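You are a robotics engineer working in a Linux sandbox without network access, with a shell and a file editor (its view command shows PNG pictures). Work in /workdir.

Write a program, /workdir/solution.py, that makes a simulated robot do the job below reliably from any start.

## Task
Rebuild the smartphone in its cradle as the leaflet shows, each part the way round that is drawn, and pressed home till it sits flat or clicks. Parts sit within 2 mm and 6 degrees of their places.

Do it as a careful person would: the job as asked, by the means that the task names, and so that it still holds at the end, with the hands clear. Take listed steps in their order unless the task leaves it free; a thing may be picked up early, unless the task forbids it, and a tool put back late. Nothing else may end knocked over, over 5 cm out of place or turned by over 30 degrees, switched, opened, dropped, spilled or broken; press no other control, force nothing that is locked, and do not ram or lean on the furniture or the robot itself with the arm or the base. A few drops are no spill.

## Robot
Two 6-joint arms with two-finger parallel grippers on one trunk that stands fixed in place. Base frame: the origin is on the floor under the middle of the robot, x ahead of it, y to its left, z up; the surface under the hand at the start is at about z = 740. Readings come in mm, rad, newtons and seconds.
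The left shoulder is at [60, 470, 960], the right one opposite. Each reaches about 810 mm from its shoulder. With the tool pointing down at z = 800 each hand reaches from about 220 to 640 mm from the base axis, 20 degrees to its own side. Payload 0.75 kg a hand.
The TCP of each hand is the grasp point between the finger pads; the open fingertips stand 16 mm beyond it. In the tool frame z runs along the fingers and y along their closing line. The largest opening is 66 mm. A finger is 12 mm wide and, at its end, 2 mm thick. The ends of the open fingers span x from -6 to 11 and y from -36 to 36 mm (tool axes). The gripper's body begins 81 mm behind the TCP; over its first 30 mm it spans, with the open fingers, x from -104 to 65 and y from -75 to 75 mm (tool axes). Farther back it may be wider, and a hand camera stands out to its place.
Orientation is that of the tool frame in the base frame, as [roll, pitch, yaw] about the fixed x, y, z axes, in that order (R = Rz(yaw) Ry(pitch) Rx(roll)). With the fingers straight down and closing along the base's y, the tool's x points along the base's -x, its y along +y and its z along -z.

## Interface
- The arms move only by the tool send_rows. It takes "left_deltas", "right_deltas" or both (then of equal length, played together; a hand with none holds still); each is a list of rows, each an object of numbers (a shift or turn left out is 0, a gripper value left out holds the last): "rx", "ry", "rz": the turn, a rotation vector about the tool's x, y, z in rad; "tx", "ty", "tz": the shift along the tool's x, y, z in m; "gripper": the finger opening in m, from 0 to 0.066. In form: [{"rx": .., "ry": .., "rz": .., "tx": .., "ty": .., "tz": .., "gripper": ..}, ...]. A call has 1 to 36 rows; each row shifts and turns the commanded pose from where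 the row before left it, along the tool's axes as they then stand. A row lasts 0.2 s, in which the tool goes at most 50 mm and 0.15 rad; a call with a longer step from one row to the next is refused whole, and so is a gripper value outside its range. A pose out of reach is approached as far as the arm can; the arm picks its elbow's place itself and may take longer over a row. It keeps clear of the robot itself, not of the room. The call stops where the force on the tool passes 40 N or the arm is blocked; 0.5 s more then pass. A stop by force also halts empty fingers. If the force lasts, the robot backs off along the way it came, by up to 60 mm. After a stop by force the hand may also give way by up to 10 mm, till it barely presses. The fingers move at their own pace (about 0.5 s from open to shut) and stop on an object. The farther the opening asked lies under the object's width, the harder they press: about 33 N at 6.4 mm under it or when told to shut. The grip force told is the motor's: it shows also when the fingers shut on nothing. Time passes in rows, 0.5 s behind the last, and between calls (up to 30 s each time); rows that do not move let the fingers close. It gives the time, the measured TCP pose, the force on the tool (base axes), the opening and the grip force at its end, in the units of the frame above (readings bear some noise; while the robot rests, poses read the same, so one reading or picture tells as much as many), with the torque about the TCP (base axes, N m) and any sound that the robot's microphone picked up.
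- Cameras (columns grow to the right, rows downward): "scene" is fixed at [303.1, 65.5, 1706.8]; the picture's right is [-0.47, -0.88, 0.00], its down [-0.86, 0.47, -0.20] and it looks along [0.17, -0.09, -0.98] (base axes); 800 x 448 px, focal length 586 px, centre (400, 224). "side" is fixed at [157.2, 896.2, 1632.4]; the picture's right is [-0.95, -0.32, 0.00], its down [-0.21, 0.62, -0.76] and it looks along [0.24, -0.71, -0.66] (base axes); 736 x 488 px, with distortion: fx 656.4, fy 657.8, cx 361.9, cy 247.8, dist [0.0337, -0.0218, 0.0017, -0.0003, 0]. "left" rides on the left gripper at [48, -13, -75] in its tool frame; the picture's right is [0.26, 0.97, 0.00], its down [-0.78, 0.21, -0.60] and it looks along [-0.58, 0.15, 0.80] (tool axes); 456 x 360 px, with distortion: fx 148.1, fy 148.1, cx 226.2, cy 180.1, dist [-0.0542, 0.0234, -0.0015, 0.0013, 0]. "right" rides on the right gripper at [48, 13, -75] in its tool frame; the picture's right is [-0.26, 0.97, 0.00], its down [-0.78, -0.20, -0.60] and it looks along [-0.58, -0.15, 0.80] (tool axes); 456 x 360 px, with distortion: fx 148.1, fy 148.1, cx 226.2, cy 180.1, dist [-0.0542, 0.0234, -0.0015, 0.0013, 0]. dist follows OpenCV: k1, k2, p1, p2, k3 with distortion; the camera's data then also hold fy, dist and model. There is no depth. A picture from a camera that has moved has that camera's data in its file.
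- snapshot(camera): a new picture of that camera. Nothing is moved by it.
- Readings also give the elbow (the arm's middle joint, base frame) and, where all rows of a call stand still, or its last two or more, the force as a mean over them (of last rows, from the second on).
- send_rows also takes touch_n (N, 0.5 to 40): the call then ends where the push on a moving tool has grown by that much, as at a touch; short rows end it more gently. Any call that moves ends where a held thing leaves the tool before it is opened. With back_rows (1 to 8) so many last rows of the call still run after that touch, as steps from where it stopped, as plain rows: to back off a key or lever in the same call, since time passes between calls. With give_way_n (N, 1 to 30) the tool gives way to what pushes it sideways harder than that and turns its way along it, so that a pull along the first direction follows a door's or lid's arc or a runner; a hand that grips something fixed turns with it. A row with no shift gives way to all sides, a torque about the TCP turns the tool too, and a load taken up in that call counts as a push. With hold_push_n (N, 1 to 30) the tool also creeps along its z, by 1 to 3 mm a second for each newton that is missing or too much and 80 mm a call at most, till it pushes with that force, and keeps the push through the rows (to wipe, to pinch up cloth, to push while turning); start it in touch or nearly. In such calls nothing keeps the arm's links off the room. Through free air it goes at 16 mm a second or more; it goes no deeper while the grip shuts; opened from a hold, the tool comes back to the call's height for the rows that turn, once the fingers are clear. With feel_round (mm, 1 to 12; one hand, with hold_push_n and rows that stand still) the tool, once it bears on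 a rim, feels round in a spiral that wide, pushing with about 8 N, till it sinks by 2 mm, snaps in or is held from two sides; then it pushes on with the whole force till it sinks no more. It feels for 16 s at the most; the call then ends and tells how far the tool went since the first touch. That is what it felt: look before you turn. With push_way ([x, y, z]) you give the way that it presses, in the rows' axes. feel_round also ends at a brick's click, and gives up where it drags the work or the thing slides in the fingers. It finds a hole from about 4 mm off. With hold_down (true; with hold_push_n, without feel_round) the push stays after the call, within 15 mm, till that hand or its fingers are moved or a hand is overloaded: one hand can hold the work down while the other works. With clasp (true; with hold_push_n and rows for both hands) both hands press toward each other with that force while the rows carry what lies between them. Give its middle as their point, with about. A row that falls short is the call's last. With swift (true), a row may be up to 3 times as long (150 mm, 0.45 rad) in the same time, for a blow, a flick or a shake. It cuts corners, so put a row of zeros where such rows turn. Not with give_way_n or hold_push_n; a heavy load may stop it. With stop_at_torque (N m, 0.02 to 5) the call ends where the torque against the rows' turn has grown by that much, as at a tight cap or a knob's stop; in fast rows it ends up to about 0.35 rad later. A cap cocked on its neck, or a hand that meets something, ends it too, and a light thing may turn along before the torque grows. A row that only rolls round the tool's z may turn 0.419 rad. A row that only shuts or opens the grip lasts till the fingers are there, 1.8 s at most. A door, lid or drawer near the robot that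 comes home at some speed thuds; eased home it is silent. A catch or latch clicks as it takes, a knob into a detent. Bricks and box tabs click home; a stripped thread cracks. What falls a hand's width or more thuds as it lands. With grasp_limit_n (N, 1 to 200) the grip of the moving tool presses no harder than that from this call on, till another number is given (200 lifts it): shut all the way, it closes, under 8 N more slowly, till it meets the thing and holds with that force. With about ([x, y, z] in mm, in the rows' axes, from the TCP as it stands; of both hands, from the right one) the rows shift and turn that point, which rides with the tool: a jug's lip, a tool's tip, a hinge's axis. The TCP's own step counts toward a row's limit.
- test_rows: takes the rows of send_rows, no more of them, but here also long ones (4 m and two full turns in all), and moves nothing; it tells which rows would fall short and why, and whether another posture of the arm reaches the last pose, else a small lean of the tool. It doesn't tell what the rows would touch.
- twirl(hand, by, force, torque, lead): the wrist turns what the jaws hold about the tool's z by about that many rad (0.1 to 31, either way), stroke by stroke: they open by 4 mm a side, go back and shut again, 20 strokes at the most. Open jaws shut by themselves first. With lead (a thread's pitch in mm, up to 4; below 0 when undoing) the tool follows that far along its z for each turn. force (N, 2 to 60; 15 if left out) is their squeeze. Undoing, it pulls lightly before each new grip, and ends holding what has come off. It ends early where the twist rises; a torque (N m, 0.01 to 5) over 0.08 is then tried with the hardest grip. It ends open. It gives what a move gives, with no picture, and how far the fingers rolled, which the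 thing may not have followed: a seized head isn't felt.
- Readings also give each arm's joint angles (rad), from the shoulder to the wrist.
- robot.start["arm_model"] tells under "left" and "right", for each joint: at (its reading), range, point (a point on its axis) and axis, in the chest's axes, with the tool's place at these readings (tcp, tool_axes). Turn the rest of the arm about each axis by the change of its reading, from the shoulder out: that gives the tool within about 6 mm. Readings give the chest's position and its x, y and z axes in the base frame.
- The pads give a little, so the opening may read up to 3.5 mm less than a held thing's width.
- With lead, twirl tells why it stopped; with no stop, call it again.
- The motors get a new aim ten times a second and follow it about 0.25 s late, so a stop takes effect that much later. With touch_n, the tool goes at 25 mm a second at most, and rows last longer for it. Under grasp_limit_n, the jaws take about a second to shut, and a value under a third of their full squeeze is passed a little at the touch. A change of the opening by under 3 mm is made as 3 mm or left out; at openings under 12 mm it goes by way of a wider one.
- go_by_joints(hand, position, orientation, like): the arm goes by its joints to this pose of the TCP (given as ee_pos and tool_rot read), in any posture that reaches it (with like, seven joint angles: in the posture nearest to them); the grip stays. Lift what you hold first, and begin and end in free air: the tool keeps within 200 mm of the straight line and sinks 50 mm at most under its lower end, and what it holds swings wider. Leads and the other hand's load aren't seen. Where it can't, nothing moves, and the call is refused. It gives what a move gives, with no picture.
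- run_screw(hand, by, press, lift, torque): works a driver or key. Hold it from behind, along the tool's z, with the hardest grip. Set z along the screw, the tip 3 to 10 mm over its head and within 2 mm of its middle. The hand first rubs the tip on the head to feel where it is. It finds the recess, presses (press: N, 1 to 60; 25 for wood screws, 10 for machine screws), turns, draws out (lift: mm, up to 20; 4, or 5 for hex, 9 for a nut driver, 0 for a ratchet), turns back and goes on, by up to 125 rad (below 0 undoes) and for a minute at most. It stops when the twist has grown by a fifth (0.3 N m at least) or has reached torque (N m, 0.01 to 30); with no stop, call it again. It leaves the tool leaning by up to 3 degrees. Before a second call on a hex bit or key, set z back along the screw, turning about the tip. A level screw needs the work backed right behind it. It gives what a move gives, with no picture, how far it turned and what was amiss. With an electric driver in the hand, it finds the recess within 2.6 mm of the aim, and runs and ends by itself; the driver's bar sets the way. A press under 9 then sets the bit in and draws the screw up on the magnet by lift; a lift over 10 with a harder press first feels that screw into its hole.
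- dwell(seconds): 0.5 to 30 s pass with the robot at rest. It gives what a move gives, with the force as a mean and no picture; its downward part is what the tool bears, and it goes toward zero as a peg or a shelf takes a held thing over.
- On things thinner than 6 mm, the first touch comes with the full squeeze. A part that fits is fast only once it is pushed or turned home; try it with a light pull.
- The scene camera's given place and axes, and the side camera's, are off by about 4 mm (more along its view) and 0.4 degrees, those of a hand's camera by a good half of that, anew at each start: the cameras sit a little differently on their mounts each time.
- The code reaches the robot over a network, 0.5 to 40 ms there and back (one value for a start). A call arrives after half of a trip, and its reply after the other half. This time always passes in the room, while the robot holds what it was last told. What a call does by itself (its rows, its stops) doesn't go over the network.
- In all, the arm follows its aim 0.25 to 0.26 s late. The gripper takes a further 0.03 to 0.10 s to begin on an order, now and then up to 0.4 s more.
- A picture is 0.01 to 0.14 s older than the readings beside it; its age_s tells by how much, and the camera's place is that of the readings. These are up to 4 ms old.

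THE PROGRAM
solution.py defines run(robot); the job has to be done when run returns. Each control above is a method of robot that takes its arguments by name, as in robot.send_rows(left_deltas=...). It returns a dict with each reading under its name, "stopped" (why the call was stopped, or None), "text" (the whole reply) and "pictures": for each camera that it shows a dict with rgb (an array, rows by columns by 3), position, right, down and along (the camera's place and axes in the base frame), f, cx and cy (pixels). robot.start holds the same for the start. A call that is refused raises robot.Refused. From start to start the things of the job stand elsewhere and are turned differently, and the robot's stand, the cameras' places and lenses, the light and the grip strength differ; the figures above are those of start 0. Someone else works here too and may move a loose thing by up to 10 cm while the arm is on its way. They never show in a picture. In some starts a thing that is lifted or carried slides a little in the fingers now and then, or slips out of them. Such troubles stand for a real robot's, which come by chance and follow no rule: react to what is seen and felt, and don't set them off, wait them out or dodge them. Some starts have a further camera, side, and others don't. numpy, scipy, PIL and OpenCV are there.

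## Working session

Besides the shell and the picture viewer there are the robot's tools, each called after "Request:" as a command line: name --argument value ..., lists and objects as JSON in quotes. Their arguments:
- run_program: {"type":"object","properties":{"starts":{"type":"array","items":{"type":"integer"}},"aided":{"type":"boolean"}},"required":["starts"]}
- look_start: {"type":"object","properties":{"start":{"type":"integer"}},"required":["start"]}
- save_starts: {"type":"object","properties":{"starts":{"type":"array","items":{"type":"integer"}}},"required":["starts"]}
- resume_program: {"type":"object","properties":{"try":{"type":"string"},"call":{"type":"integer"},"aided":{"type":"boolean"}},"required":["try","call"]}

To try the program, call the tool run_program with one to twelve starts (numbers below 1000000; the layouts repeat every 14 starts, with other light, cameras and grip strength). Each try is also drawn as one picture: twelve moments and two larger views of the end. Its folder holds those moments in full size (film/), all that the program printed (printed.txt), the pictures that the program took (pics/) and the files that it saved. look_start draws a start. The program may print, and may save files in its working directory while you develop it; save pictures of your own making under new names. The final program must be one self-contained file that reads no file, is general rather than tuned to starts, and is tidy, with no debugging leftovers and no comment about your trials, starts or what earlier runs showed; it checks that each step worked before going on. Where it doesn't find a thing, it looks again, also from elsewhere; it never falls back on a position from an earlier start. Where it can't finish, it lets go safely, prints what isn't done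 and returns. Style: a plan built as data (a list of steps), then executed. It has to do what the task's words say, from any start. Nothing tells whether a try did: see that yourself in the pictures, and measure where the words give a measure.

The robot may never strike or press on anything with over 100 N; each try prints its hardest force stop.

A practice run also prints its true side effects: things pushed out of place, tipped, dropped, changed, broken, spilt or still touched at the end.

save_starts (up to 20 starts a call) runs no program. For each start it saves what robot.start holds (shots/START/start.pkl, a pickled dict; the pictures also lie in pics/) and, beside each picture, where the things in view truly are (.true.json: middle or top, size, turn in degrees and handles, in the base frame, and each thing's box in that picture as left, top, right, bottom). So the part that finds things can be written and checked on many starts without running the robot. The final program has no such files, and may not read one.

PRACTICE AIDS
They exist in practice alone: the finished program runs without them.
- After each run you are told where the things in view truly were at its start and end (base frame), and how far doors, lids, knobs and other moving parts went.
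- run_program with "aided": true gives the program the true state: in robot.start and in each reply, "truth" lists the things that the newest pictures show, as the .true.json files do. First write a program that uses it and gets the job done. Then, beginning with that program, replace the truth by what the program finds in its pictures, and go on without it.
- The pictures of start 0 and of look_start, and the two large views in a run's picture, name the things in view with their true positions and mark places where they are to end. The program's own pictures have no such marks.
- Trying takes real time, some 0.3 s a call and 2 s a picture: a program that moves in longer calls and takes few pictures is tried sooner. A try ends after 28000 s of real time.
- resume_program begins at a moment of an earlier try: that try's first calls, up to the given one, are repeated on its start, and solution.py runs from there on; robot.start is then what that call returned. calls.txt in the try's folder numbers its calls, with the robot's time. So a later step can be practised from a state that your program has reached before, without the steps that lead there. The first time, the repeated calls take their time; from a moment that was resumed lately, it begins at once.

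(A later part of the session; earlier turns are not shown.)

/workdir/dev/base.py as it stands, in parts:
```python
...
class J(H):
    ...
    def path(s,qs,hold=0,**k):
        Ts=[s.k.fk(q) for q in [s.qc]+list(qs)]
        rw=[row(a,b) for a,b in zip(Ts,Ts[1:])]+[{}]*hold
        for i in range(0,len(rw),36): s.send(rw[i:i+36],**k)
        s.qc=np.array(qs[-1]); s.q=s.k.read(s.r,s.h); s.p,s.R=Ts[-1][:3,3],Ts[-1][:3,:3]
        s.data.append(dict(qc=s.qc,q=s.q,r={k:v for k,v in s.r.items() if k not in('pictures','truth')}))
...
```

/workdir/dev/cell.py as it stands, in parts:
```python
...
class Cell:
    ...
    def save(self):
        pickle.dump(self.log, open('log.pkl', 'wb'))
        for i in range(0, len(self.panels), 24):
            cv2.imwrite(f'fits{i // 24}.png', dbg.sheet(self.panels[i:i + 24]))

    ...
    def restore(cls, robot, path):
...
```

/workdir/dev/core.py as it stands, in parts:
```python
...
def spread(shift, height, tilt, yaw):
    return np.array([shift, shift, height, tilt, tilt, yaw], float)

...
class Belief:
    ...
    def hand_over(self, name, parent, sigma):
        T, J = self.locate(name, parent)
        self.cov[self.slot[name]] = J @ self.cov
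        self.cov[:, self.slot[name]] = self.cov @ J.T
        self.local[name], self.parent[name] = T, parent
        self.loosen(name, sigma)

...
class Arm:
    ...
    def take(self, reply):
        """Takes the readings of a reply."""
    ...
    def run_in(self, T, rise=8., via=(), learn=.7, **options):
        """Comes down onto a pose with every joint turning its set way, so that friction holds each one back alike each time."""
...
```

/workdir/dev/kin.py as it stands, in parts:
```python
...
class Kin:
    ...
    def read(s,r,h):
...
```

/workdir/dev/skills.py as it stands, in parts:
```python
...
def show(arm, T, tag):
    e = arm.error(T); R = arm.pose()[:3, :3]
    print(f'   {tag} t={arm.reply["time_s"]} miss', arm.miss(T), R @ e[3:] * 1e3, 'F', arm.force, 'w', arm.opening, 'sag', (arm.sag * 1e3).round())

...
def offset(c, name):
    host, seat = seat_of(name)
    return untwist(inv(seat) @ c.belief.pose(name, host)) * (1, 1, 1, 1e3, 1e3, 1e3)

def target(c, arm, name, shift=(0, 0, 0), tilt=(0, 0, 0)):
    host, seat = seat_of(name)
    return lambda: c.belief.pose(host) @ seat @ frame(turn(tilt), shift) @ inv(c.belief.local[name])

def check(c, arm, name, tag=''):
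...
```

```bash
cd /workdir; cat dev/vis.py; cat dev/model.py
```

```text
import os
os.environ['OPENBLAS_NUM_THREADS']='1'
import numpy as np, cv2
from scipy import ndimage
from scipy.spatial.transform import Rotation
cv2.setNumThreads(1)

def turn(v):
    return cv2.Rodrigues(np.asarray(v, float))[0]

def rotvec(R):
    return Rotation.from_matrix(R).as_rotvec()

def frame(R=None, p=(0, 0, 0)):
    T = np.eye(4)
    if R is not None:
        T[:3, :3] = R
    T[:3, 3] = p
    return T

def flat(x=0., y=0., z=0., yaw=0.):
    return frame(turn([0, 0, yaw]), (x, y, z))

def twist(d):
    return frame(turn(d[3:]), d[:3])

def untwist(T):
    return np.r_[T[:3, 3], rotvec(T[:3, :3])]

def inv(T):
    return frame(T[:3, :3].T, -T[:3, :3].T @ T[:3, 3])

def carry(T, X):
    return np.asarray(X, float) @ T[:3, :3].T + T[:3, 3]

def heading(T):
    return np.arctan2(T[1, 0], T[0, 0])

def rect(lx, ly, x=0., y=0., r=0.):
    corners = [(1, 1), (-1, 1), (-1, -1), (1, -1)]
    arc = np.linspace(0, np.pi / 2, 4 if r > 1.6 else 2) if r else [0.]
    return np.array([(x + a * (lx / 2 - r) + r * np.cos(t + i * np.pi / 2), y + b * (ly / 2 - r) + r * np.sin(t + i * np.pi / 2))
                     for i, (a, b) in enumerate(corners) for t in arc])

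def disc(d, x=0., y=0.):
    t = np.arange(14) * np.pi / 7
    return np.c_[x + .508 * d * np.cos(t), y + .508 * d * np.sin(t)]

def lift(ring, z):
    return np.c_[ring, np.full(len(ring), float(z))]

def decal(ring, z, paint):
    return [(lift(ring, z), paint)]

def solid(low, high, paint, side=None):
    faces = [(high, paint)]
    for i in range(len(low)):
        j = (i + 1) % len(low)
        out = np.cross(low[j] - low[i], high[i] - low[i])
        way = int(np.round(np.arctan2(out[1], out[0]) / (np.pi / 2) + .01)) % 4
        faces.append((np.array([low[i], low[j], high[j], high[i]]), f"{side or paint}|{way}"))
    return faces

def prism(ring, z0, z1, paint, side=None):
    return solid(lift(ring, z0), lift(ring, z1), paint, side)

class Shape:
    def __init__(self, faces):
        self.paints = [p for _, p in faces]
        self.v = np.vstack([r for r, _ in faces])
        self.first = np.cumsum([0] + [len(r) for r, _ in faces])
        self.next = np.arange(len(self.v)) + 1
        self.next[self.first[1:] - 1] = self.first[:-1]
        n = np.add.reduceat(np.cross(self.v, self.v[self.next]), self.first[:-1])
        self.n = n / np.maximum(np.linalg.norm(n, axis=1), 1e-9)[:, None]

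def raster(bodies, x0, y0, pitch, w, h):
    """bodies: (shape, pose in camera). Returns paint index, body index, inverse depth, paints."""
    xs = (x0 + pitch * np.arange(w)).astype(np.float32)
    ys = (y0 + pitch * np.arange(h)).astype(np.float32)
    near = np.zeros((h, w), np.float32)
    face = np.zeros((h, w), np.int16)
    drawn = [('?', -1)]
    for b, (s, T) in enumerate(bodies):
        v, n, first = carry(T, s.v), s.n @ T[:3, :3].T, s.first[:-1]
        d = np.sum(n * v[first], 1)
        uv = (v[:, :2] / np.maximum(v[:, 2:], 1e-3) - (x0, y0)) / pitch
        lo = np.clip(np.ceil(np.minimum.reduceat(uv, first)), 0, (w, h)).astype(int)
        hi = np.clip(np.floor(np.maximum.reduceat(uv, first)) + 1, 0, (w, h)).astype(int)
        behind = np.minimum.reduceat(v[:, 2], first) < 1
        lo[behind], hi[behind] = 0, (w, h)
        edge = np.cross(v[s.next], v)
        edge[np.abs(edge[:, 0]) < 1e-9, 0] = 1e-9
        slope, offset, left = -edge[:, 1:2] / edge[:, :1], -edge[:, 2:] / edge[:, :1], edge[:, :1] > 0
        seen = (d < -1e-3) & (hi > lo).all(1) & (np.maximum.reduceat(v[:, 2], first) > 1)
        plane = (n / np.minimum(d, -1e-3)[:, None]).astype(np.float32)
        for f in np.flatnonzero(seen):
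            e = slice(s.first[f], s.first[f + 1])
            box = slice(lo[f, 1], hi[f, 1]), slice(lo[f, 0], hi[f, 0])
            x, y = xs[box[1]], ys[box[0]]
            cut = slope[e] * y + offset[e]
            a = np.where(left[e], cut, -1e9).max(0).astype(np.float32)[:, None]
            c = np.where(left[e], 1e9, cut).min(0).astype(np.float32)[:, None]
            depth = (plane[f, 1] * y + plane[f, 2])[:, None] + plane[f, 0] * x
            front = (x >= a) & (x <= c) & (depth > near[box])
            np.copyto(near[box], depth, where=front)
            np.copyto(face[box], len(drawn), where=front)
            drawn.append((s.paints[f], b))
    return face, near, drawn

YCC = np.array([[.299, .587, .114], [-.169, -.331, .5], [.5, -.419, -.081]], np.float32) * 1.7

class Picture:
    def __init__(self, p):
        self.rgb = p['rgb'].astype(np.float32) @ YCC.T
        self.f = np.array([p['f'], p.get('fy', p['f'])])
        self.c = np.array([p['cx'], p['cy']])
        self.dist = p.get('dist', (0, 0, 0, 0, 0))
        U, _, V = np.linalg.svd(np.array([p['right'], p['down'], p['along']], float).T)
        self.pose = frame(U @ V, p['position'])
        self.size = np.array(self.rgb.shape[1::-1])
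        self.blurred = {}
        self.blur = 0.7

    def pixels(self, X):
        x, y = X[..., 0] / X[..., 2], X[..., 1] / X[..., 2]
        k1, k2, p1, p2, _ = self.dist
        r2 = np.minimum(x * x + y * y, 6)
        g = 1 + r2 * (k1 + k2 * r2)
        return (self.f[0] * (x * g + 2 * p1 * x * y + p2 * (r2 + 2 * x * x)) + self.c[0],
                self.f[1] * (y * g + p1 * (r2 + 2 * y * y) + 2 * p2 * x * y) + self.c[1])

    def sample(self, X, step):
        if step not in self.blurred:
            self.blurred[step] = cv2.GaussianBlur(self.rgb, (0, 0), .8 * np.sqrt(step * step - 1)) if step > 1 else self.rgb
        u, v = (a.astype(np.float32) for a in self.pixels(X))
        h, w = self.rgb.shape[:2]
        inside = (u > 1) & (u < w - 2) & (v > 1) & (v < h - 2)
        u, v = (np.resize(a, (len(X) // 256 + 1, 256)) for a in (u, v))
        return cv2.remap(self.blurred[step], u, v, cv2.INTER_CUBIC, borderMode=cv2.BORDER_REPLICATE).reshape(-1, 3)[:len(X)], inside

PAINTS = {}
def paint_colour(name):
    base, _, way = name.partition('|')
    return YCC @ np.array(PAINTS[base], np.float32) * (.72 if way else 1)

def smooth(a, s):
    return cv2.GaussianBlur(a, (0, 0), s)

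def grow(mask, by):
    return cv2.dilate(mask.astype(np.uint8), cv2.getStructuringElement(cv2.MORPH_ELLIPSE, (2 * by + 1,) * 2)) > 0

class Template:
    """The model as the camera should see it, kept for the pixels near the edges of the moving bodies."""
    def __init__(self, pic, moving, still, step, window=None, S=3):
        self.pic, self.step = pic, step
        self.pitch = pitch = step / pic.f[0]
        pts = np.vstack([carry(T, s.v) for s, T in moving]) if window is None else window
        uv = pts[:, :2] / np.maximum(pts[:, 2:], 5)
        self.lo = lo = np.maximum(uv.min(0) - 6 * pitch, -pic.c / pic.f)
        hi = np.minimum(uv.max(0) + 6 * pitch, (pic.size - pic.c) / pic.f)
        w, h = np.ceil((hi - lo) / pitch).astype(int)
        self.size, self.count, self.empty = (h, w), 0, True
        if min(w, h) < 8:
            return
        face, near, drawn = raster(moving + still, *(lo - pitch * (S - 1) / (2 * S)), pitch / S, w * S, h * S)
        self.names = sorted({p for p, _ in drawn} - {'?'})
        index = {p: i + 1 for i, p in enumerate(self.names)}
        label = np.array([index.get(p, 0) for p, _ in drawn], np.uint8)[face]
        mine = np.array([0 <= b < len(moving) for _, b in drawn])[face]

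        def pooled(mask):
            return cv2.resize(mask.view(np.uint8) * 255, (w, h), interpolation=cv2.INTER_AREA) > 0

        square = np.ones((3, 3), np.uint8)
        own = cv2.dilate(near * mine, square)
        edges = pooled((cv2.dilate(label, square) != cv2.erode(label, square)) & (own > 0))
        covered = pooled(~mine & (own > 0) & (near > own * 1.012))
        blur = pic.blur if step == 1 else .8
        reach = int(1.5 + 1.5 * blur)
        self.known = ~grow(pooled(label == 0), reach) & ~grow(covered, reach)
        self.known[[0, 1, -2, -1]] = self.known[:, [0, 1, -2, -1]] = False
        band = grow(edges, reach + 2) & self.known
        self.core = grow(edges, reach)[band]
        self.at = np.nonzero(band)
        mid = slice(S // 2, None, S)
        self.label, self.mine = label[mid, mid], mine[mid, mid]
        if self.core.sum() < 20:
            return
        self.empty = False
        nearest = cv2.dilate(own[mid, mid], np.ones((2 * reach + 5,) * 2, np.uint8))
        depth = 1 / np.maximum(np.where(self.mine, cv2.dilate(own[mid, mid], square), nearest)[band], 1e-4)
        self.X = np.c_[lo[0] + pitch * self.at[1], lo[1] + pitch * self.at[0], np.ones(len(depth))] * depth[:, None]
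        slot = np.full((h, w), -1)
        slot[band] = np.arange(len(depth))
        columns, kept = [], []
        for name, box in zip(self.names, ndimage.find_objects(label)):
            if box is None:
                continue
            y, x = (slice(max(b.start // S - reach - 2, 0), min(b.stop // S + reach + 3, n)) for b, n in zip(box, (h, w)))
            rows = slot[y, x]
            if rows.max() >= 0:
                part = (label[y.start * S:y.stop * S, x.start * S:x.stop * S] == index[name]).astype(np.float32)
                cover = smooth(cv2.resize(part, rows.shape[::-1], interpolation=cv2.INTER_AREA), blur)
                column = np.zeros((2, len(depth)), np.float32)
                column[:, rows[rows >= 0]] = cover[rows >= 0], (smooth(cover, .9) if step == 1 else cover)[rows >= 0]
                columns.append(column)
                kept.append(name)
        self.cover, self.soft = np.stack(columns, 2)
        self.palette = np.array([(0, 0, 0)] + [paint_colour(p) for p in self.names], np.float32)
        self.kept = kept
        self.colours = self.start = np.array([paint_colour(p) for p in kept])
        self.beside = [np.where(k < 0, slot[band], k) for k in (slot[self.at[0] + dy, self.at[1] + dx] for dy, dx in ((0, 1), (0, -1), (1, 0), (-1, 0)))]
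        self.trust = np.ones(len(depth), np.float32)

    def paint(self, colours):
        return np.hstack([self.cover @ colours[:, :1], self.soft @ colours[:, 1:]])

    def local_sum(self, values, spread):
        sheet = np.zeros(self.size + values.shape[1:], np.float32)
        sheet[self.at] = values
        return (smooth(sheet, spread) if spread < 2 else cv2.blur(cv2.blur(sheet, (int(2.4 * spread) | 1,) * 2), (int(2.4 * spread) | 1,) * 2))[self.at]

    def explain(self, D, free):
        """What is left of the picture once light and paints are fitted, with the moving bodies shifted by D."""
        image, self.inside = self.pic.sample(carry(D, self.X), self.step)
        t = self.inside * (self.trust + .02)
        sums = self.local_sum(np.c_[t * image[:, 0], t * (self.cover @ self.colours[:, 0])], 5) + 1e-2
        gain = sums[:, 0] / sums[:, 1]
        level = (t @ image[:, 0] + 1) / (t @ (self.cover @ self.start[:, 0]) + 1)
        image /= (np.clip(gain * (t.sum() + 1e-6) / (t @ gain + 1e-6), .3, 3) * level)[:, None]
        if free:
            ridge, fitted = 1.5 / free, []
            for M, c in ((self.cover, slice(0, 1)), (self.soft, slice(1, 3))):
                Mw = M * t[:, None]
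                fitted.append(np.linalg.solve(Mw.T @ M + ridge * np.eye(M.shape[1]), Mw.T @ image[:, c] + ridge * self.start[:, c]))
            self.colours = np.hstack(fitted).astype(np.float32)
        self.image, self.model = image, self.paint(self.colours)
        return image - self.model

    def normal_equations(self, D, anchor, free, scale):
        r = self.explain(D, free)
        east, west, south, north = (self.model[k] for k in self.beside)
        gx, gy = (east - west) / 2, (south - north) / 2
        g2 = (gx * gx + gy * gy).sum(1)
        use = self.core & self.inside & (g2 > 12)
        bend = (east + west + south + north - 4 * self.model)[:, 0] * use
        self.softer = float((self.trust * bend) @ r[:, 0] / ((self.trust * bend) @ bend + 1e3))
        r[:, 0] -= self.softer * bend
        near = self.local_sum(np.c_[(r * r).sum(1), g2], .8)
        self.trust = (1 / (1 + near[:, 0] / (3 * scale ** 2 + .5 * near[:, 1]))).astype(np.float32)
        X, t, gx, gy, r = self.X[use], self.trust[use] / (1 + g2[use] / 2500), gx[use], gy[use], r[use]
        P = X - anchor[:3, 3]
        flows = []
        for axis in (0, 1):
            d = np.zeros_like(X)
            d[:, axis], d[:, 2] = 1, -X[:, axis] / X[:, 2]
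            d /= self.pitch * X[:, 2:]
            flows.append(np.hstack([d @ anchor[:3, :3], np.cross(P, d) @ anchor[:3, :3]]))
        U, V = flows
        self.last = use, t, U, V, gx, gy, r
        xx, xy, yy = ((t * (a * b).sum(1))[:, None] for a, b in ((gx, gx), (gx, gy), (gy, gy)))
        A = U.T @ (xx * U + xy * V) + V.T @ (xy * U + yy * V)
        b = -(U.T @ (t * (gx * r).sum(1)) + V.T @ (t * (gy * r).sum(1)))
        self.count = len(X)
        noise = 8 * max(t @ (r * r).sum(1) / (t.sum() + 1e-6), 30)
        return A / noise, b / noise

    def likeness(self):
        """Correlation of the fine structure of picture and model."""
        if self.empty:
            return 0.
        w = self.inside[:, None].astype(np.float32)
        weight = self.local_sum(w[:, 0], 2.5)[:, None] + 1e-3
        a, b = ((m - self.local_sum(m * w, 2.5) / weight) * w * self.core[:, None] for m in (self.image, self.paint((self.start + self.colours) / 2)))
        return float((a * b).sum() / np.sqrt((a * a).sum() * (b * b).sum() + 1e-6))

def align(pic, moving, still, anchor, sigma, steps=(3, 1.7, 1, 1), window=None, start=None):
    """Shifts the moving bodies, as one, till they match the picture. All poses are in the camera's frame.
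    anchor: frame in which the shift is counted; sigma: its expected size. Returns the shift, its information and the last template."""
    prior = np.diag(1 / np.square(sigma)) if np.ndim(sigma) == 1 else np.linalg.inv(sigma)
    shift = np.eye(4) if start is None else start
    A = np.zeros((6, 6))
    for step in steps:
        now = anchor @ shift
        D0 = now @ inv(anchor)
        tpl = Template(pic, [(s, D0 @ T) for s, T in moving], still, step, None if window is None else carry(D0, window), S=3 if step == 1 else 2)
        if tpl.empty:
            continue
        local = np.eye(4)
        for i in range(9):
            A, b = tpl.normal_equations(now @ local @ inv(now), now, free=(1 if i else .05) if step == 1 else .03 * (i > 2), scale=8 if step == 1 else 16)
            d = np.linalg.solve(A + prior, b - prior @ untwist(shift @ local))
            local = local @ twist(d)
            if i > 1 and d @ A @ d < .1:
                break
        shift = shift @ local
    return shift, A, tpl
from vis import *
PAINTS.update(table=(100,135,155), mat=(185,182,165), plate=(58,60,62), nest=(180,178,160), yellow=(195,155,40), screw=(190,190,185),
  black=(22,22,22), metal=(125,127,125), pad=(102,104,102), glass=(30,30,32), finger=(24,24,22))
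G=dict(fz=4.4, bh=1.45, bt=1.0, bl=4., clr=.3, padm=1.0, fr=6., fl=136., fw=60., ribx=65., ribl=23.6, ribt=1., ribh=2.6,
  tx0=-9.6, tx1=10.5, tw=13.,
  main_x=54.,main_y=19.5,wide_x=55.,wide_y=3.,ear_x=56.,ear_y=-17.5,board_x=32.,board_y=0.,bat_x=-11.2,bat_y=0.,
  loud_x=-51.2,loud_y=15.6,sock_x=-51.2,sock_y=-5.6,vib_x=-51.2,vib_y=-21.2)
SIZE=dict(main=(14,14,7),wide=(12,12,6),ear=(10,18,5),board=(24,53,4),bat=(56,53,5),loud=(18,22,5),sock=(18,14,5),vib=(16,11,5),shield=(18,24,3),reader=(14,17,3),bcov=(24,55,1.5),scov=(18,55,1.5))
def brackets(x,y,lx,ly,z0,z1,t,l,paint):
    F=[]
    for a in(-1,1):
        for b in(-1,1):
            F+=prism(rect(l,t,x+a*(lx/2+t-l/2),y+b*(ly+t)/2),z0,z1,paint)
            F+=prism(rect(t,l,x+a*(lx+t)/2,y+b*(ly/2+t-l/2)),z0,z1,paint)
    return F
def tri(x0,x1,w): return np.array([(x1,0),(x0,w),(x0,-w)],float)
def frame_shape(G):
    z=G['fz']
    F=prism(rect(G['fl'],G['fw'],r=G['fr']),0,z,'metal')
    for k in 'main wide ear board bat loud sock vib'.split():
        lx,ly,_=SIZE[k]; x,y=G[k+'_x'],G[k+'_y']
        F+=decal(rect(lx-2*G['padm'],ly-2*G['padm'],x,y),z+.02,'pad')
        F+=brackets(x,y,lx+2*G['clr'],ly+2*G['clr'],z,z+G['bh'],G['bt'],G['bl'],'black')
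    for a in(-1,1): F+=prism(rect(G['ribt'],G['ribl'],a*G['ribx']),z,z+G['ribh'],'black')
    F+=decal(tri(G['tx0'],G['tx1'],G['tw']),z+.04,'yellow')
    return Shape(F)
TABLE=Shape(decal(rect(450,1100,530,0),740,'table'))
def mat_shape(lx,ly): return Shape(prism(rect(lx,ly,r=10),-6,0,'mat'))
from scipy.spatial import ConvexHull
def hull(P,paint):
    P=np.array(P,float); H=ConvexHull(P); F=[]
    for s,e in zip(H.simplices,H.equations):
        r=P[s]
        F.append((r if np.cross(r[1]-r[0],r[2]-r[0])@e[:3]>0 else r[::-1],paint))
    return F
PAINTS.update(beyond=(150,150,150))
FG=dict(xf=7.7,zf=16.6,xb=-2.2,zb=16.6,y0=0.1,t=1.4,xf2=15.,xb2=-12.25,yi=2.8,yo=12.95,xo=15.2,lx=0.,ly=0.,lz=0.,rx=0.,ry=0.,rz=0.)
def finger_shape(G,w,off=(0,0,0),mask=True):
    F=[]
    for s in(-1,1):
        m=lambda P:np.array(P,float)*(1,s,1)+(0,s*w/2,0)+off
        F+=hull(m([(G['xf'],G['y0'],G['zf']),(G['xb'],G['y0'],G['zb']),(G['xf'],G['y0']+G['t'],G['zf']),(G['xb'],G['y0']+G['t'],G['zb']),
           (G['xf2'],G['yi'],-15),(G['xb2'],G['yi'],-15),(G['xo'],G['yo'],-15),(G['xb2']+4,G['yo'],-15)]),'finger')
        if mask: F+=hull(m([(15.5,2.5,-14),(-13,2.5,-14),(15.5,13,-14),(-10,13,-14),(24,4.5,-44),(24,24,-44),(27,5.5,-54),(27,25,-54),(-28,6,-55),(-28,25,-55),(24,6,-72),(24,26,-72),(-28,7,-72),(-28,26,-72)]),'?')
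    return Shape(F)
BEYOND=Shape(decal(rect(4000,4000)[::-1],400,'beyond'))
MOUNT={'left':frame(turn(np.radians([-31.17,-23.98,72.43])),(47.6,-12.7,-74.6)),'right':frame(turn(np.radians([-25.71,-33.37,100.79])),(47.6,12.7,-74.6))}
def grey(p):
    pic=Picture(p); pic.rgb[...,1:]=0; return pic

CG=dict(pl=175.6,pw=99.4,pr=4.8,sx=81.1,sy=43.1,sd=7.,sd2=3.,ctx0=-14.1,ctx1=16.,ctw=18.,stx0=72.,stx1=86.4,stw=10.3,nx0=44.1,nx1=73.1,nw=70.,nh=11.3,gh=2.8,gh2=3.9,gt=3.4,gt2=.8,gx=68.4,gy=30.4,gl=18.,gl2=17.7)
def cradle_shape(G):
    F=prism(rect(G['pl'],G['pw'],r=G['pr']),-6,0,'plate')
    F+=decal(tri(G['ctx0'],G['ctx1'],G['ctw']),.02,'yellow2')+decal(tri(G['stx0'],G['stx1'],G['stw']),.02,'yellow2')
    z=G['nh']
    for a in(-1,1):
        F+=prism(rect(G['nx1']-G['nx0'],G['nw'],a*(G['nx0']+G['nx1'])/2,r=1.5),0,z,'nest')
        for b in(-1,1):
            F+=decal(disc(G['sd'],a*G['sx'],b*G['sy']),.02,'screw')+decal(disc(G['sd2'],a*G['sx'],b*G['sy']),.04,'plate')
            for t0,t1,z0,z1 in((G['gt'],G['gt'],0,G['gh']),(G['gt'],G['gt2'],G['gh'],G['gh2'])):
                r1=lambda t:rect(t,G['gl'],a*(G['gx']+G['gt']-t/2),b*(G['gy']-G['gl']/2))
                r2=lambda t:rect(G['gl2']+G['gt'],t,a*(G['gx']-G['gl2']/2+G['gt']/2),b*(G['gy']+G['gt']-t/2))
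                for r in(r1,r2): F+=solid(lift(r(t0),z+z0),lift(r(t1),z+z1),'guide','guide%d'%(z0>0))
    return Shape(F)
PAINTS.update(yellow2=(160,125,30),guide=(180,178,160),guide0=(170,168,150),guide1=(200,198,180),
  maincam=(190,150,45),widecam=(40,40,38),ring=(170,168,160),lens=(28,28,28),iris=(45,55,125),red=(160,45,35),slot=(48,42,40),
  speaker=(45,45,45),rim=(170,170,168),cone=(88,88,86),blue=(45,90,150),tin=(170,168,158),chip=(45,45,45),white=(205,200,185),
  silver=(165,163,155),orange=(145,72,32),copper=(175,108,55),dot=(70,50,35),gold=(195,160,60),green=(42,100,58),clip=(120,135,115),
  greycover=(115,115,113),blackcover=(46,44,42),cell=(50,50,48),band=(175,142,35),teal=(48,122,105),island=(55,57,55),stand=(150,147,132))
PG=dict(main_h=7.,main_r=11.6,main_r2=10.,main_r3=4.5,wide_h=6.,wide_r=10.2,wide_r2=8.5,wide_r3=3.8,ear_h=5.,ear_a=3.6,ear_b=12.4,
  loud_h=5.,loud_a=13.,loud_b=17.,loud_c=8.6,loud_d=12.6,sock_h=5.,sock_a=9.,sock_b=9.,sock_x=-3.5,sock_cx=4.8,sock_cy=3.,vib_h=5.,vib_a=11.,vib_b=5.6,
  shield_h=3.,shield_a=4.,shield_b=7.2,reader_h=3.,reader_a=8.2,reader_b=10.,bcov_h=1.5,bcov_x=6.3,bcov_y=14.2,bcov_l=18.5,bcov_w=1.8,scov_h=1.5,scov_x=4.6,scov_y=14.,scov_l=18.5,scov_w=1.8,
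  board_h=3.,board_bh=1.,board_sy=11.7,board_ry=-14.3,board_t=1.,board_l=4.,board_clr=.3,board_c1x=1.,board_c1y=14.7,board_c2x=3.,board_c2y=4.9,board_gy=2.25,board_gx=3.6,
  bat_h=5.,bat_x=22.3,bat_a=9.5,bat_b=51.,back_h=9.,back_ix=54.,back_iy=11.7,back_il=17.5,back_iw=33.,back_d1=13.,back_d2=11.,back_y1=19.5,back_y2=3.,back_x1=54.,back_x2=54.,back_r=6.)
for k,(a,b,c) in SIZE.items(): PG[k+'_L']=float(a); PG[k+'_W']=float(b)
PG.update(back_L=136.,back_W=60.)
def part_faces(k,P=PG):
    h=P[k+'_h']; g=lambda n:P[k+'_'+n]
    body=dict(main='maincam',wide='widecam',ear='red',loud='speaker',sock='blue',vib='silver',shield='copper',reader='white',bcov='greycover',scov='blackcover',board='green',bat='cell',back='teal')[k]
    F=prism(rect(g('L'),g('W'),r=g('r') if k=='back' else 1. if 'cov' in k else 0),0,h,body); D=[]
    if k in('main','wide'): D=[(disc(g('r')),'ring'),(disc(g('r2')),'lens'),(disc(g('r3')),'iris')]
    if k=='ear': D=[(rect(g('a'),g('b'),r=1.2),'slot')]
    if k=='loud': D=[(rect(g('a'),g('b'),r=2.5),'rim'),(rect(g('c'),g('d'),r=2),'cone')]
    if k=='sock': D=[(rect(g('a'),g('b'),g('x')),'tin'),(rect(4,4,g('cx'),g('cy')),'chip'),(rect(1.2,2.4,5.8,-3.5),'tin'),(rect(1.2,2.4,3.3,-3.5),'tin')]
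    if k=='vib': D=[(rect(g('a'),g('b')),'orange')]
    if k=='shield': D=[(disc(1.4,a*g('a'),b*g('b')),'dot') for a in(-1,1) for b in(-1,0,1)]
    if k=='reader': D=[(rect(g('a'),g('b'),r=1),'gold'),(rect(g('a'),.4),'dot')]
    if 'cov' in k: D=[(rect(g('w'),g('l'),a*g('x'),-a*g('y')),'gold') for a in(-1,1)]
    if k=='board':
        D=[(rect(9,9,g('c1x'),g('c1y')),'chip'),(rect(6,5,g('c2x'),g('c2y')),'chip'),(rect(2.2,1.2,-3.9,7.9),'white'),(rect(1.2,2.2,-3.9,4.9),'white')]
        D+=[(rect(1.8,3,a*g('gx'),g('ry')+b*g('gy')),'gold') for a in(-1,0,1) for b in(-1,1)]
        F+=brackets(0,g('sy'),18+2*g('clr'),24+2*g('clr'),h,h+g('bh'),g('t'),g('l'),'clip')+brackets(0,g('ry'),14+2*g('clr'),17+2*g('clr'),h,h+g('bh'),g('t'),g('l'),'black')
    if k=='bat': D=[(rect(g('a'),g('b'),g('x')),'band'),(rect(35,43,-6),'?')]
    if k=='back': D=[(rect(g('il'),g('iw'),g('ix'),g('iy'),r=4),'island'),(disc(g('d1'),g('x1'),g('y1')),'ring'),(disc(g('d1')-2.4,g('x1'),g('y1')),'lens'),(disc(g('d2'),g('x2'),g('y2')),'ring'),(disc(g('d2')-2.4,g('x2'),g('y2')),'lens'),(rect(5,28,-42),'?')]
    for i,(r,p) in enumerate(D): F+=decal(r,h+.01*(i+1),p)
    return F
TRUE=dict(main='main camera',wide='wide camera',ear='earpiece',loud='loudspeaker',sock='charging socket block',vib='vibration unit',shield='chip shield',reader='card reader',bcov='board cover',scov='speaker cover',board='main board',bat='flat battery pack',back='back cover',frame='screen frame')
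ON_MAT=dict(main=(85,62),wide=(85,0),ear=(85,-62),loud=(30,62),sock=(30,0),vib=(30,-62),shield=(-25,35),reader=(-25,-35),bcov=(-82,45),scov=(-82,-45),board=(-85,-45),bat=(-85,45),frame=(52,-45))
MODULES=list(ON_MAT)[:10]
def moved(F,T): return [(carry(T,r),p) for r,p in F]
PG.update(mat_h=6.,mat_L=230.,mat_W=190.,mat_r=10.,ped=.6,ped_m=0.)
def module_mat(P):
    F=prism(rect(P['mat_L'],P['mat_W'],r=P['mat_r']),-6,P['mat_h']-6,'mat')
    for k in MODULES:
        x,y=ON_MAT[k]; x+=P.get(k+'_ox',0); y+=P.get(k+'_oy',0)
        F+=prism(rect(P[k+'_L']*P['ped'],P[k+'_W']*P['ped'],x,y),0,7,'stand')+moved(part_faces(k,P),flat(x,y,7))
    return Shape(F)
def fingers(l,off=None):
    h=l['cam']; return (finger_shape(FG,l['read'][h+'_grip_width'],{'left':(-.2,.5,1.9),'right':(.4,1.6,-1.2)}[h]),inv(MOUNT[h]))
PG.update(main_r=11.2,main_r2=9.55,main_r3=4.3,wide_r=9.75,wide_r2=7.85,wide_r3=3.7,ear_h=4.5,ear_a=3.7,ear_b=12.7,loud_a=12.3,loud_b=16.4,loud_c=8.,loud_d=12.15,
  sock_a=8.1,sock_b=9.1,sock_x=-4.5,sock_cx=4.65,vib_a=10.8,vib_b=5.8,shield_b=7.,reader_a=7.9,reader_b=9.9,bcov_h=1.5,bcov_x=6.,bcov_y=14.,bcov_l=18.,bcov_w=1.65,scov_x=4.5,scov_l=18.,scov_w=1.65,mat_r=7.5)
```

```bash
cd /workdir; ls runs; cat runs/014_start14/printed.txt | cut -c1-220 | tail -60; ls start0 start0/pics; cat dev/dbg.py
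```

```text
002_start5
003_start0
004_start14
005_start14
006_start14
007_start14
008_start14
009_start14
010_start14
011_start14
012_start14
013_start14
014_start14
   down t=82.2 miss [-0.05 -0.47 -1.65] [-4.75  4.79  0.58] F [-9.7 -8.1  2.9] w 16.8 sag [ -1. -21.  22.   9. -17. -11.]
   pred [ 0.07  0.47  0.93  4.77 -4.75 -0.65] [0.72 1.14 0.71 0.57 0.97 2.01]
   down t=83.7 miss [-0.33 -0.28 -1.74] [-6.55  2.19  1.1 ] F [-11.2  -9.8   2.7] w 16.8 sag [ -1. -21.  22.   9. -17. -11.]
   pred [ 0.33  0.28  1.01  6.56 -2.14 -1.14] [0.72 1.14 0.71 0.57 0.97 2.01]
   down t=85.2 miss [-0.27 -0.84 -1.72] [-3.65  2.46  1.29] F [-11.3  -8.8   3. ] w 16.8 sag [ -1. -21.  22.   9. -17. -11.]
   pred [ 0.27  0.83  1.02  3.66 -2.42 -1.32] [0.72 1.14 0.71 0.57 0.97 2.01]
   down t=86.7 miss [ 0.07 -0.48 -2.54] [-6.66  2.25  1.11] F [-7.6 -6.7  2.1] w 16.8 sag [ -1. -21.  22.   9. -17. -11.]
   pred [-0.07  0.47  1.82  6.67 -2.2  -1.14] [0.72 1.14 0.71 0.57 0.97 2.01]
   down t=88.2 miss [-0.33 -0.85 -1.83] [-4.76  3.2  -0.33] F [-12.  -10.3   3.1] w 16.8 sag [ -1. -21.  22.   9. -17. -11.]
   pred [ 0.34  0.85  1.12  4.78 -3.18  0.29] [0.72 1.14 0.71 0.57 0.97 2.01]
   down t=89.8 miss [-0.25 -0.37 -1.84] [-4.91  3.3   1.57] F [-10.5  -8.6   3.2] w 16.8 sag [ -1. -21.  22.   9. -17. -11.]
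   pred [ 0.25  0.36  1.12  4.92 -3.26 -1.62] [0.72 1.14 0.71 0.57 0.97 2.01]
   down t=91.3 miss [-0.12 -0.05 -2.22] [-3.85  3.3  -2.33] F [-9.3 -7.   2.8] w 16.8 sag [ -1. -21.  22.   9. -17. -11.]
   pred [ 0.14  0.03  1.5   3.87 -3.31  2.28] [0.72 1.14 0.71 0.57 0.97 2.01]
   down t=92.8 miss [-0.69 -0.35 -2.01] [-5.66 -0.87 -0.83] F [-3.2 -2.2  1.5] w 16.8 sag [ -1. -21.  22.   9. -17. -11.]
   pred [0.69 0.35 1.29 5.65 0.88 0.84] [0.72 1.14 0.71 0.57 0.97 2.01]
   down t=94.3 miss [-0.3  -0.39 -1.94] [-6.98  2.41 -0.02] F [-9.3 -6.1  3.1] w 16.8 sag [ -1. -21.  22.   9. -17. -11.]
   pred [ 0.31  0.39  1.22  6.99 -2.38 -0.02] [0.72 1.14 0.71 0.57 0.97 2.01]
   down t=95.8 miss [ 0.27 -0.05 -1.82] [-4.04 -1.35  6.32] F [-12.1  -9.3   3.6] w 16.8 sag [ -1. -21.  22.   9. -17. -11.]
   pred [-0.3   0.04  1.11  4.03  1.46 -6.3 ] [0.72 1.14 0.71 0.57 0.97 2.01]
   down t=97.4 miss [ 0.18  0.44 -3.03] [-5.27  4.25  0.01] F [-8.2 -7.   1.9] w 16.8 sag [ -1. -21.  22.   9. -17. -11.]
   pred [-0.17 -0.46  2.31  5.29 -4.23 -0.07] [0.72 1.14 0.71 0.57 0.97 2.01]
   down t=98.9 miss [-0.75  0.42 -2.58] [-0.16  1.37 -0.62] F [-8.2 -7.2  2.3] w 16.8 sag [ -1. -21.  22.   9. -17. -11.]
   pred [ 0.76 -0.45  1.87  0.17 -1.38  0.6 ] [0.72 1.14 0.71 0.57 0.97 2.01]
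  see r cradle     like 0.75 shift [ 0.33 -0.2   0.54] [ 1.84 -6.1  -0.32] chi 2.3 sd [0.05 0.04 0.09 1.58 1.17 0.68] blur 0.55
  see r frame      like 0.78 shift [ 0.04 -0.07 -0.11] [-1.73  1.12  0.45] chi 1.3 sd [0.05 0.04 0.1  2.12 1.62 0.78] blur 0.57
  see r sock       like 0.79 shift [-1.1   0.1   0.25] [  1.31 -15.37  -2.01] chi 2.1 sd [ 0.29  0.27  0.81 46.4  45.36 16.76] blur 0.57
   OFFSET released [ -0.39  -0.23   2.01   1.99 -15.15  -1.36]
CHECKPOINT sock_released 102.5
  see r cradle     like 0.77 shift [ 0.4   0.83 -0.22] [15.74  1.98 -2.45] chi 2.9 sd [0.06 0.04 0.09 1.4  1.32 0.76] blur 0.57
  see r frame      like 0.87 shift [-0.08 -0.05  0.09] [0.16 2.39 0.23] chi 1.3 sd [0.06 0.04 0.09 1.63 1.29 0.75] blur 0.55
  see r sock       like 0.95 shift [-0.02 -0.09 -0.13] [-3.72  8.12  0.2 ] chi 0.3 sd [ 0.25  0.35  0.73 46.43 45.95 15.09] blur 0.55
   OFFSET prepress [-0.41 -0.3   1.81 -1.62 -7.37 -1.27]
   run t=123.3 miss [ 1.56 -3.28  0.89] [  44.51   53.18 -113.64] F [-6.1 -7.8  2.8] w 0.0 sag [ -0. -11.   1. -13.  -2.   1.]
   run t=124.8 miss [-1.52  1.34 -0.2 ] [ 40.96  39.17 -60.15] F [-5.  -9.9  2.5] w 0.0 sag [  0. -11.   5.  -2.  -8.  41.]
   run t=126.3 miss [-0.98  0.83  0.12] [ 35.11  32.57 -54.9 ] F [-5.4 -8.6  1.2] w 0.0 sag [  1. -13.   8.   4. -14.  80.]
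   run t=127.8 miss [-0.97 -0.09 -1.27] [ 24.49  33.22 -50.38] F [-5.5 -7.6  4. ] w 0.0 sag [  2. -12.   9.   4. -13. 119.]
   touch t=129.3 miss [-1.09 -0.19 -1.45] [ 26.89  33.27 -53.45] F [-3.8 -7.   4.3] w 0.0 sag [  2. -12.   9.   4. -13. 119.]
   push 8 t=130.5 miss [-0.96  0.56 -0.28] [ 34.07  22.56 -47.59] F [-3.5 -5.2 11. ] w 0.0 sag [  2. -12.   9.   4. -13. 119.]
      lag [ 3. 21. 26.  6. -3. 15.] [0.03, -0.3, 0.21] q [0.86 0.92 1.18 0.04 0.39 3.02]
   push 14 t=131.6 miss [-0.82  0.56  0.15] [ 34.71  20.11 -48.85] F [ 2.2  1.8 14.4] w 0.0 sag [  2. -12.   9.   4. -13. 119.]
      lag [ 4. 36. 36.  4. 20. 15.] [0.17, -0.4, 0.24] q [0.86 0.92 1.18 0.04 0.39 3.02]
   push 20 t=132.7 miss [-0.62  0.7   0.27] [ 36.8   19.55 -48.24] F [ 8.8  9.  17.9] w 0.0 sag [  2. -12.   9.   4. -13. 119.]
      lag [ 4. 51. 47.  5. 41. 15.] [0.14, -0.41, 0.3] q [0.86 0.92 1.18 0.04 0.39 3.02]
   push 26 t=133.8 miss [0.35 2.07 0.61] [ 46.29  13.87 -49.29] F [ 7.   4.6 22.7] w 0.0 sag [  2. -12.   9.   4. -13. 119.]
      lag [ 4. 67. 59.  8. 47. 14.] [0.42, -0.75, 0.32] q [0.86 0.92 1.17 0.04 0.41 3.03]
  see r cradle     like 0.83 shift [0.54 0.81 0.29] [-2.96 -4.07 -2.85] chi 2.1 sd [0.07 0.04 0.1  1.5  1.32 0.81] blur 0.55
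  see r frame      like 0.85 shift [ 0.    0.06 -0.07] [ 1.27  0.85 -0.91] chi 1.2 sd [0.07 0.04 0.11 1.97 1.52 0.93] blur 0.55
  see r sock       like 0.00 shift [0. 0. 0.] [0. 0. 0.] chi 0.0 sd [ 0.41  0.47  0.8  48.8  48.33 18.12] blur 0.55
   OFFSET pressed [-0.41 -0.31  1.8  -2.07 -7.39 -1.28]
start0:
pics

start0/pics:
000_left.json
000_left.png
000_right.json
000_right.png
000_scene.json
000_scene.png
000_side.json
000_side.png
from vis import *
def panels(tpl,scale=3,rot=True,which=(0,1,2),D=None):
    if tpl.empty: return np.zeros((20,20,3),np.uint8)
    B=np.linalg.inv(YCC).T; h,w=tpl.size
    x,y=np.meshgrid(tpl.lo[0]+tpl.pitch*np.arange(w),tpl.lo[1]+tpl.pitch*np.arange(h))
    raw=tpl.pic.sample(np.c_[x.ravel(),y.ravel(),np.ones(h*w)],1)[0].reshape(h,w,3)@B
    mod=tpl.palette[tpl.label]@B; mod[tpl.at]=tpl.model@B
    res=np.full((h,w,3),100.); res[tpl.at]=128+2*((tpl.image-tpl.model)@B)*tpl.inside[:,None]
    ims=[np.clip((raw,mod,res)[i],0,255).astype(np.uint8)[...,::-1] for i in which]
    if rot: ims=[a[::-1,::-1] for a in ims]
    return np.hstack([cv2.resize(a,None,fx=scale,fy=scale,interpolation=cv2.INTER_CUBIC) for a in ims])
def stack(ims,axis=0):
    n=max(a.shape[1-axis] for a in ims)
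    return np.concatenate([cv2.copyMakeBorder(a,0,(n-a.shape[0])*axis+2,0,(n-a.shape[1])*(1-axis)+2,cv2.BORDER_CONSTANT) for a in ims],axis)
def sheet(ims,width=1800):
    rows=[[]];x=0
    for a in ims:
        if x+a.shape[1]>width and rows[-1]: rows.append([]);x=0
        rows[-1].append(a);x+=a.shape[1]+2
    return stack([stack(r,1) for r in rows])
def label(im,t):
    im=np.ascontiguousarray(im); cv2.putText(im,str(t),(3,12),0,0.45,(0,0,0),3); cv2.putText(im,str(t),(3,12),0,0.45,(0,255,255),1); return im
```

View /workdir/start0/pics/000_scene.png

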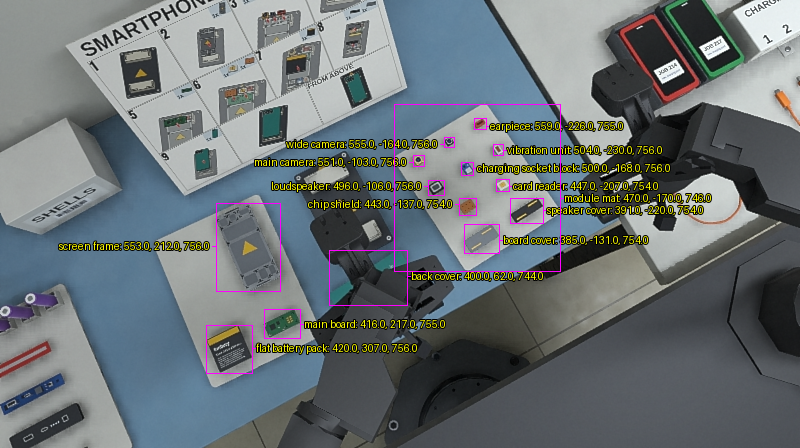

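```bash
cd /workdir
grep -n dwell runs/014_start14/calls.txt runs/013_start14/calls.txt | cut -c1-150; cat > solution.py <<'E'
import sys; sys.path.insert(0,'/workdir/dev')
from skills import *
def run(robot):
    c=Cell.restore(robot,'/workdir/runs/013_start14/ck_sock_above.pkl'); L,R=c.arms['left'],c.arms['right']; b=c.belief
    try:
        T=target(c,R,'sock',(0.6,0.6,2.))(); R.run_in(T,learn=0,rise=7); show(R,T,'down'); print('   pred',offset(c,'sock'))
        way=R.read[:3,:3].T@(0,0,-1.)
        r=robot.send_rows(right_deltas=[{}]*3,hold_push_n=10,feel_round=2,push_way=[float(v) for v in way])
        print(r['text'][:600]); R.take(r); print('   pred',offset(c,'sock'),R.force)
        check(c,R,'sock','felt')
        r=robot.dwell(seconds=1); R.take(r); print('   pred',offset(c,'sock'),R.force)
        r=robot.send_rows(right_deltas=[{'gripper':.022},{},{}]); b.hand_over('sock','frame',spread(.4,.5,.03,.02)); R.take(r)
        check(c,R,'sock','open')
    finally: c.save()
E
```

```text
runs/014_start14/calls.txt:21:21 34.9 s dwell
runs/014_start14/calls.txt:51:51 80.7 s dwell
runs/014_start14/calls.txt:67:67 102.5 s dwell
runs/013_start14/calls.txt:21:21 34.9 s dwell
runs/013_start14/calls.txt:51:51 80.7 s dwell
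```

Request:
resume_program --try "runs/013_start14" --call 51

```text
start 14: the program ran to its end; ended at 94 s after 6 calls; force stops 0; side effects: sp frame is still touched; picture: runs/015_start14/film.png
truly, at the start (base frame, mm): screen frame middle [553.0, 212.0, 756.0], turned -92.0 degrees; earpiece middle [559.0, -226.0, 755.0], turned -86.0 degrees; loudspeaker middle [496.0, -106.0, 756.0], turned -86.0 degrees; vibration unit middle [504.0, -230.0, 756.0], turned -86.0 degrees; main board middle [416.0, 217.0, 755.0], turned -92.0 degrees; flat battery pack middle [420.0, 307.0, 756.0], turned -92.0 degrees; main camera middle [551.0, -102.0, 756.0], turned -86.0 degrees; wide camera middle [555.0, -164.0, 756.0], turned -86.0 degrees; charging socket block middle [500.0, -168.0, 756.0], turned -86.0 degrees; chip shield middle [443.0, -137.0, 754.0], turned -86.0 degrees; card reader middle [447.0, -207.0, 754.0], turned -86.0 degrees; board cover middle [385.0, -131.0, 754.0], turned -86.0 degrees; speaker cover middle [391.0, -220.0, 754.0], turned -86.0 degrees; back cover middle [399.0, 62.0, 744.0], turned 5.0 degrees; module mat middle [470.0, -170.0, 746.0], turned -86.0 degrees; wide plug middle [355.0, -458.0, 744.0], turned -90.0 degrees
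truly, at the end (base frame, mm): screen frame middle [540.0, 45.0, 761.0], turned -90.0 degrees; earpiece middle [559.0, -226.0, 755.0], turned -86.0 degrees; loudspeaker middle [496.0, -106.0, 756.0], turned -86.0 degrees; vibration unit middle [504.0, -230.0, 756.0], turned -86.0 degrees; main board middle [416.0, 217.0, 755.0], turned -92.0 degrees; flat battery pack middle [420.0, 307.0, 756.0], turned -92.0 degrees; main camera middle [551.0, -102.0, 756.0], turned -86.0 degrees; wide camera middle [555.0, -164.0, 756.0], turned -86.0 degrees; charging socket block middle [488.0, 39.0, 765.0], turned -91.0 degrees; chip shield middle [443.0, -137.0, 754.0], turned -86.0 degrees; card reader middle [447.0, -207.0, 754.0], turned -86.0 degrees; board cover middle [385.0, -131.0, 754.0], turned -86.0 degrees; speaker cover middle [391.0, -220.0, 754.0], turned -86.0 degrees; back cover middle [399.0, 62.0, 744.0], turned 5.0 degrees; wide parts mat middle [503.0, 259.0, 746.0], turned -92.0 degrees; module mat middle [470.0, -170.0, 746.0], turned -86.0 degrees
   down t=82.2 miss [-0.35 -0.11  0.94] [ 0.81 -0.77 -2.35] F [-6.1 -5.1  1.8] w 16.8 sag [ -1. -21.  22.   9. -17. -11.]
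   pred [ 0.96  0.72  1.06 -0.81  0.73  2.36]
time_s: 91.1
left_ee_pos: [401.7, 258.1, 916.5]
left_tool_rot: [-3.117, -0.33, -0.032]
left_wrist_force: [1.2, -0.4, 1.5]
left_mean force: [1.14, -1.19, -0.8]
left_wrist_torque: [0.06, 0.1, 0.0]
left_grip_width: 66.0
left_grasp_force: 0.2
left_joint angles: [0.661, 0.099, 0.0, 1.984, -0.293, 0.824, -2.334]
left_elbow: [130.0, 414.9, 1253.0]
right_ee_pos: [490.6, 30.6, 781.9]
right_tool_rot: [3.12, -0.633, 1.594]
right_wrist_force: [3.1, 2.0, 2.2]
right_mean force: [-1.13, -2.39, 9.29]
right_wrist_torque: [-0.04, 0.09, 0.13]
right_grip_width: 16.8
right_grasp_force: 27.8
right_joint angles: [0.
   pred [  0.19   0.54  -0.36  47.91 -25.3  -34.44] [3.1 2.  2.2]
  see r cradle     like 0.70 shift [0.21 0.37 0.1 ] [ 6.55 -1.36  0.75] chi 2.7 sd [0.04 0.03 0.06 1.07 0.89 0.54] blur 0.55
  see r frame      like 0.80 shift [-0.02 -0.05  0.01] [-2.89  2.16  0.23] chi 1.7 sd [0.04 0.03 0.07 1.46 1.13 0.65] blur 0.55
  see r sock       like 0.78 shift [-0.04 -0.16 -0.12] [ 6.18 -8.16 -1.34] chi 0.6 sd [ 0.26  0.24  0.68 37.94 37.1  15.99] blur 0.55
   OFFSET felt [ -0.03   0.19  -0.64  52.29 -34.08 -36.63]
   pred [ -0.     0.18  -0.64  51.39 -34.98 -36.23] [3.  2.3 0.5]
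  see r cradle     like 0.73 shift [ 0.03 -0.01 -0.03] [ 1.45  0.25 -0.32] chi 0.9 sd [0.03 0.03 0.05 0.96 0.8  0.46] blur 0.55
  see r frame      like 0.82 shift [ 0.01 -0.03 -0.05] [-1.51  1.72 -0.1 ] chi 1.4 sd [0.04 0.03 0.06 1.29 1.04 0.53] blur 0.55
  see r sock       like 0.84 shift [ 0.13  0.12 -0.24] [  9.71 -12.11   3.01] chi 0.5 sd [ 0.28  0.27  0.73 47.65 44.53 14.55] blur 0.55
   OFFSET open [  0.12   0.31  -0.9   61.51 -48.18 -33.29]
```

```bash
cd /workdir; ls runs/015_start14 runs/015_start14/pics | head -40; cat tmp/v.py; tail -8 runs/015_start14/calls.txt | cut -c1-400
```

```text
runs/015_start14:
calls.txt
film
film.png
fits0.png
log.pkl
pics
printed.txt
solution.py

runs/015_start14/pics:
071_right.json
071_right.png
074_right.json
074_right.png
import pickle,sys,cv2,numpy as np
def view(log,idx,out,scale=2,cols=2,crop=(0,0,456,360)):
    ims=[]
    for i in idx:
        im=log[i]['pic']['rgb'][crop[1]:crop[3],crop[0]:crop[2],::-1]
        im=cv2.resize(im[::-1,::-1],None,fx=scale,fy=scale,interpolation=cv2.INTER_CUBIC)
        cv2.putText(im,f"{i} {log[i]['tag']}",(3,14),0,0.5,(0,255,255),1)
        ims.append(im)
    while len(ims)%cols: ims.append(ims[0]*0)
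    cv2.imwrite(out,np.vstack([np.hstack(ims[i:i+cols]) for i in range(0,len(ims),cols)]))
if __name__=='__main__':
    log=pickle.load(open(sys.argv[1],'rb'))
    view(log,eval(sys.argv[2]),'tmp/a.png',float(sys.argv[3]),int(sys.argv[4]),eval(sys.argv[5]) if len(sys.argv)>5 else (0,0,456,360))
50 79.2 s snapshot
51 80.7 s dwell
52 82.2 s send_rows
53 91.1 s send_rows
54 91.2 s snapshot
55 93.2 s dwell
56 94.3 s send_rows
57 94.3 s snapshot
```

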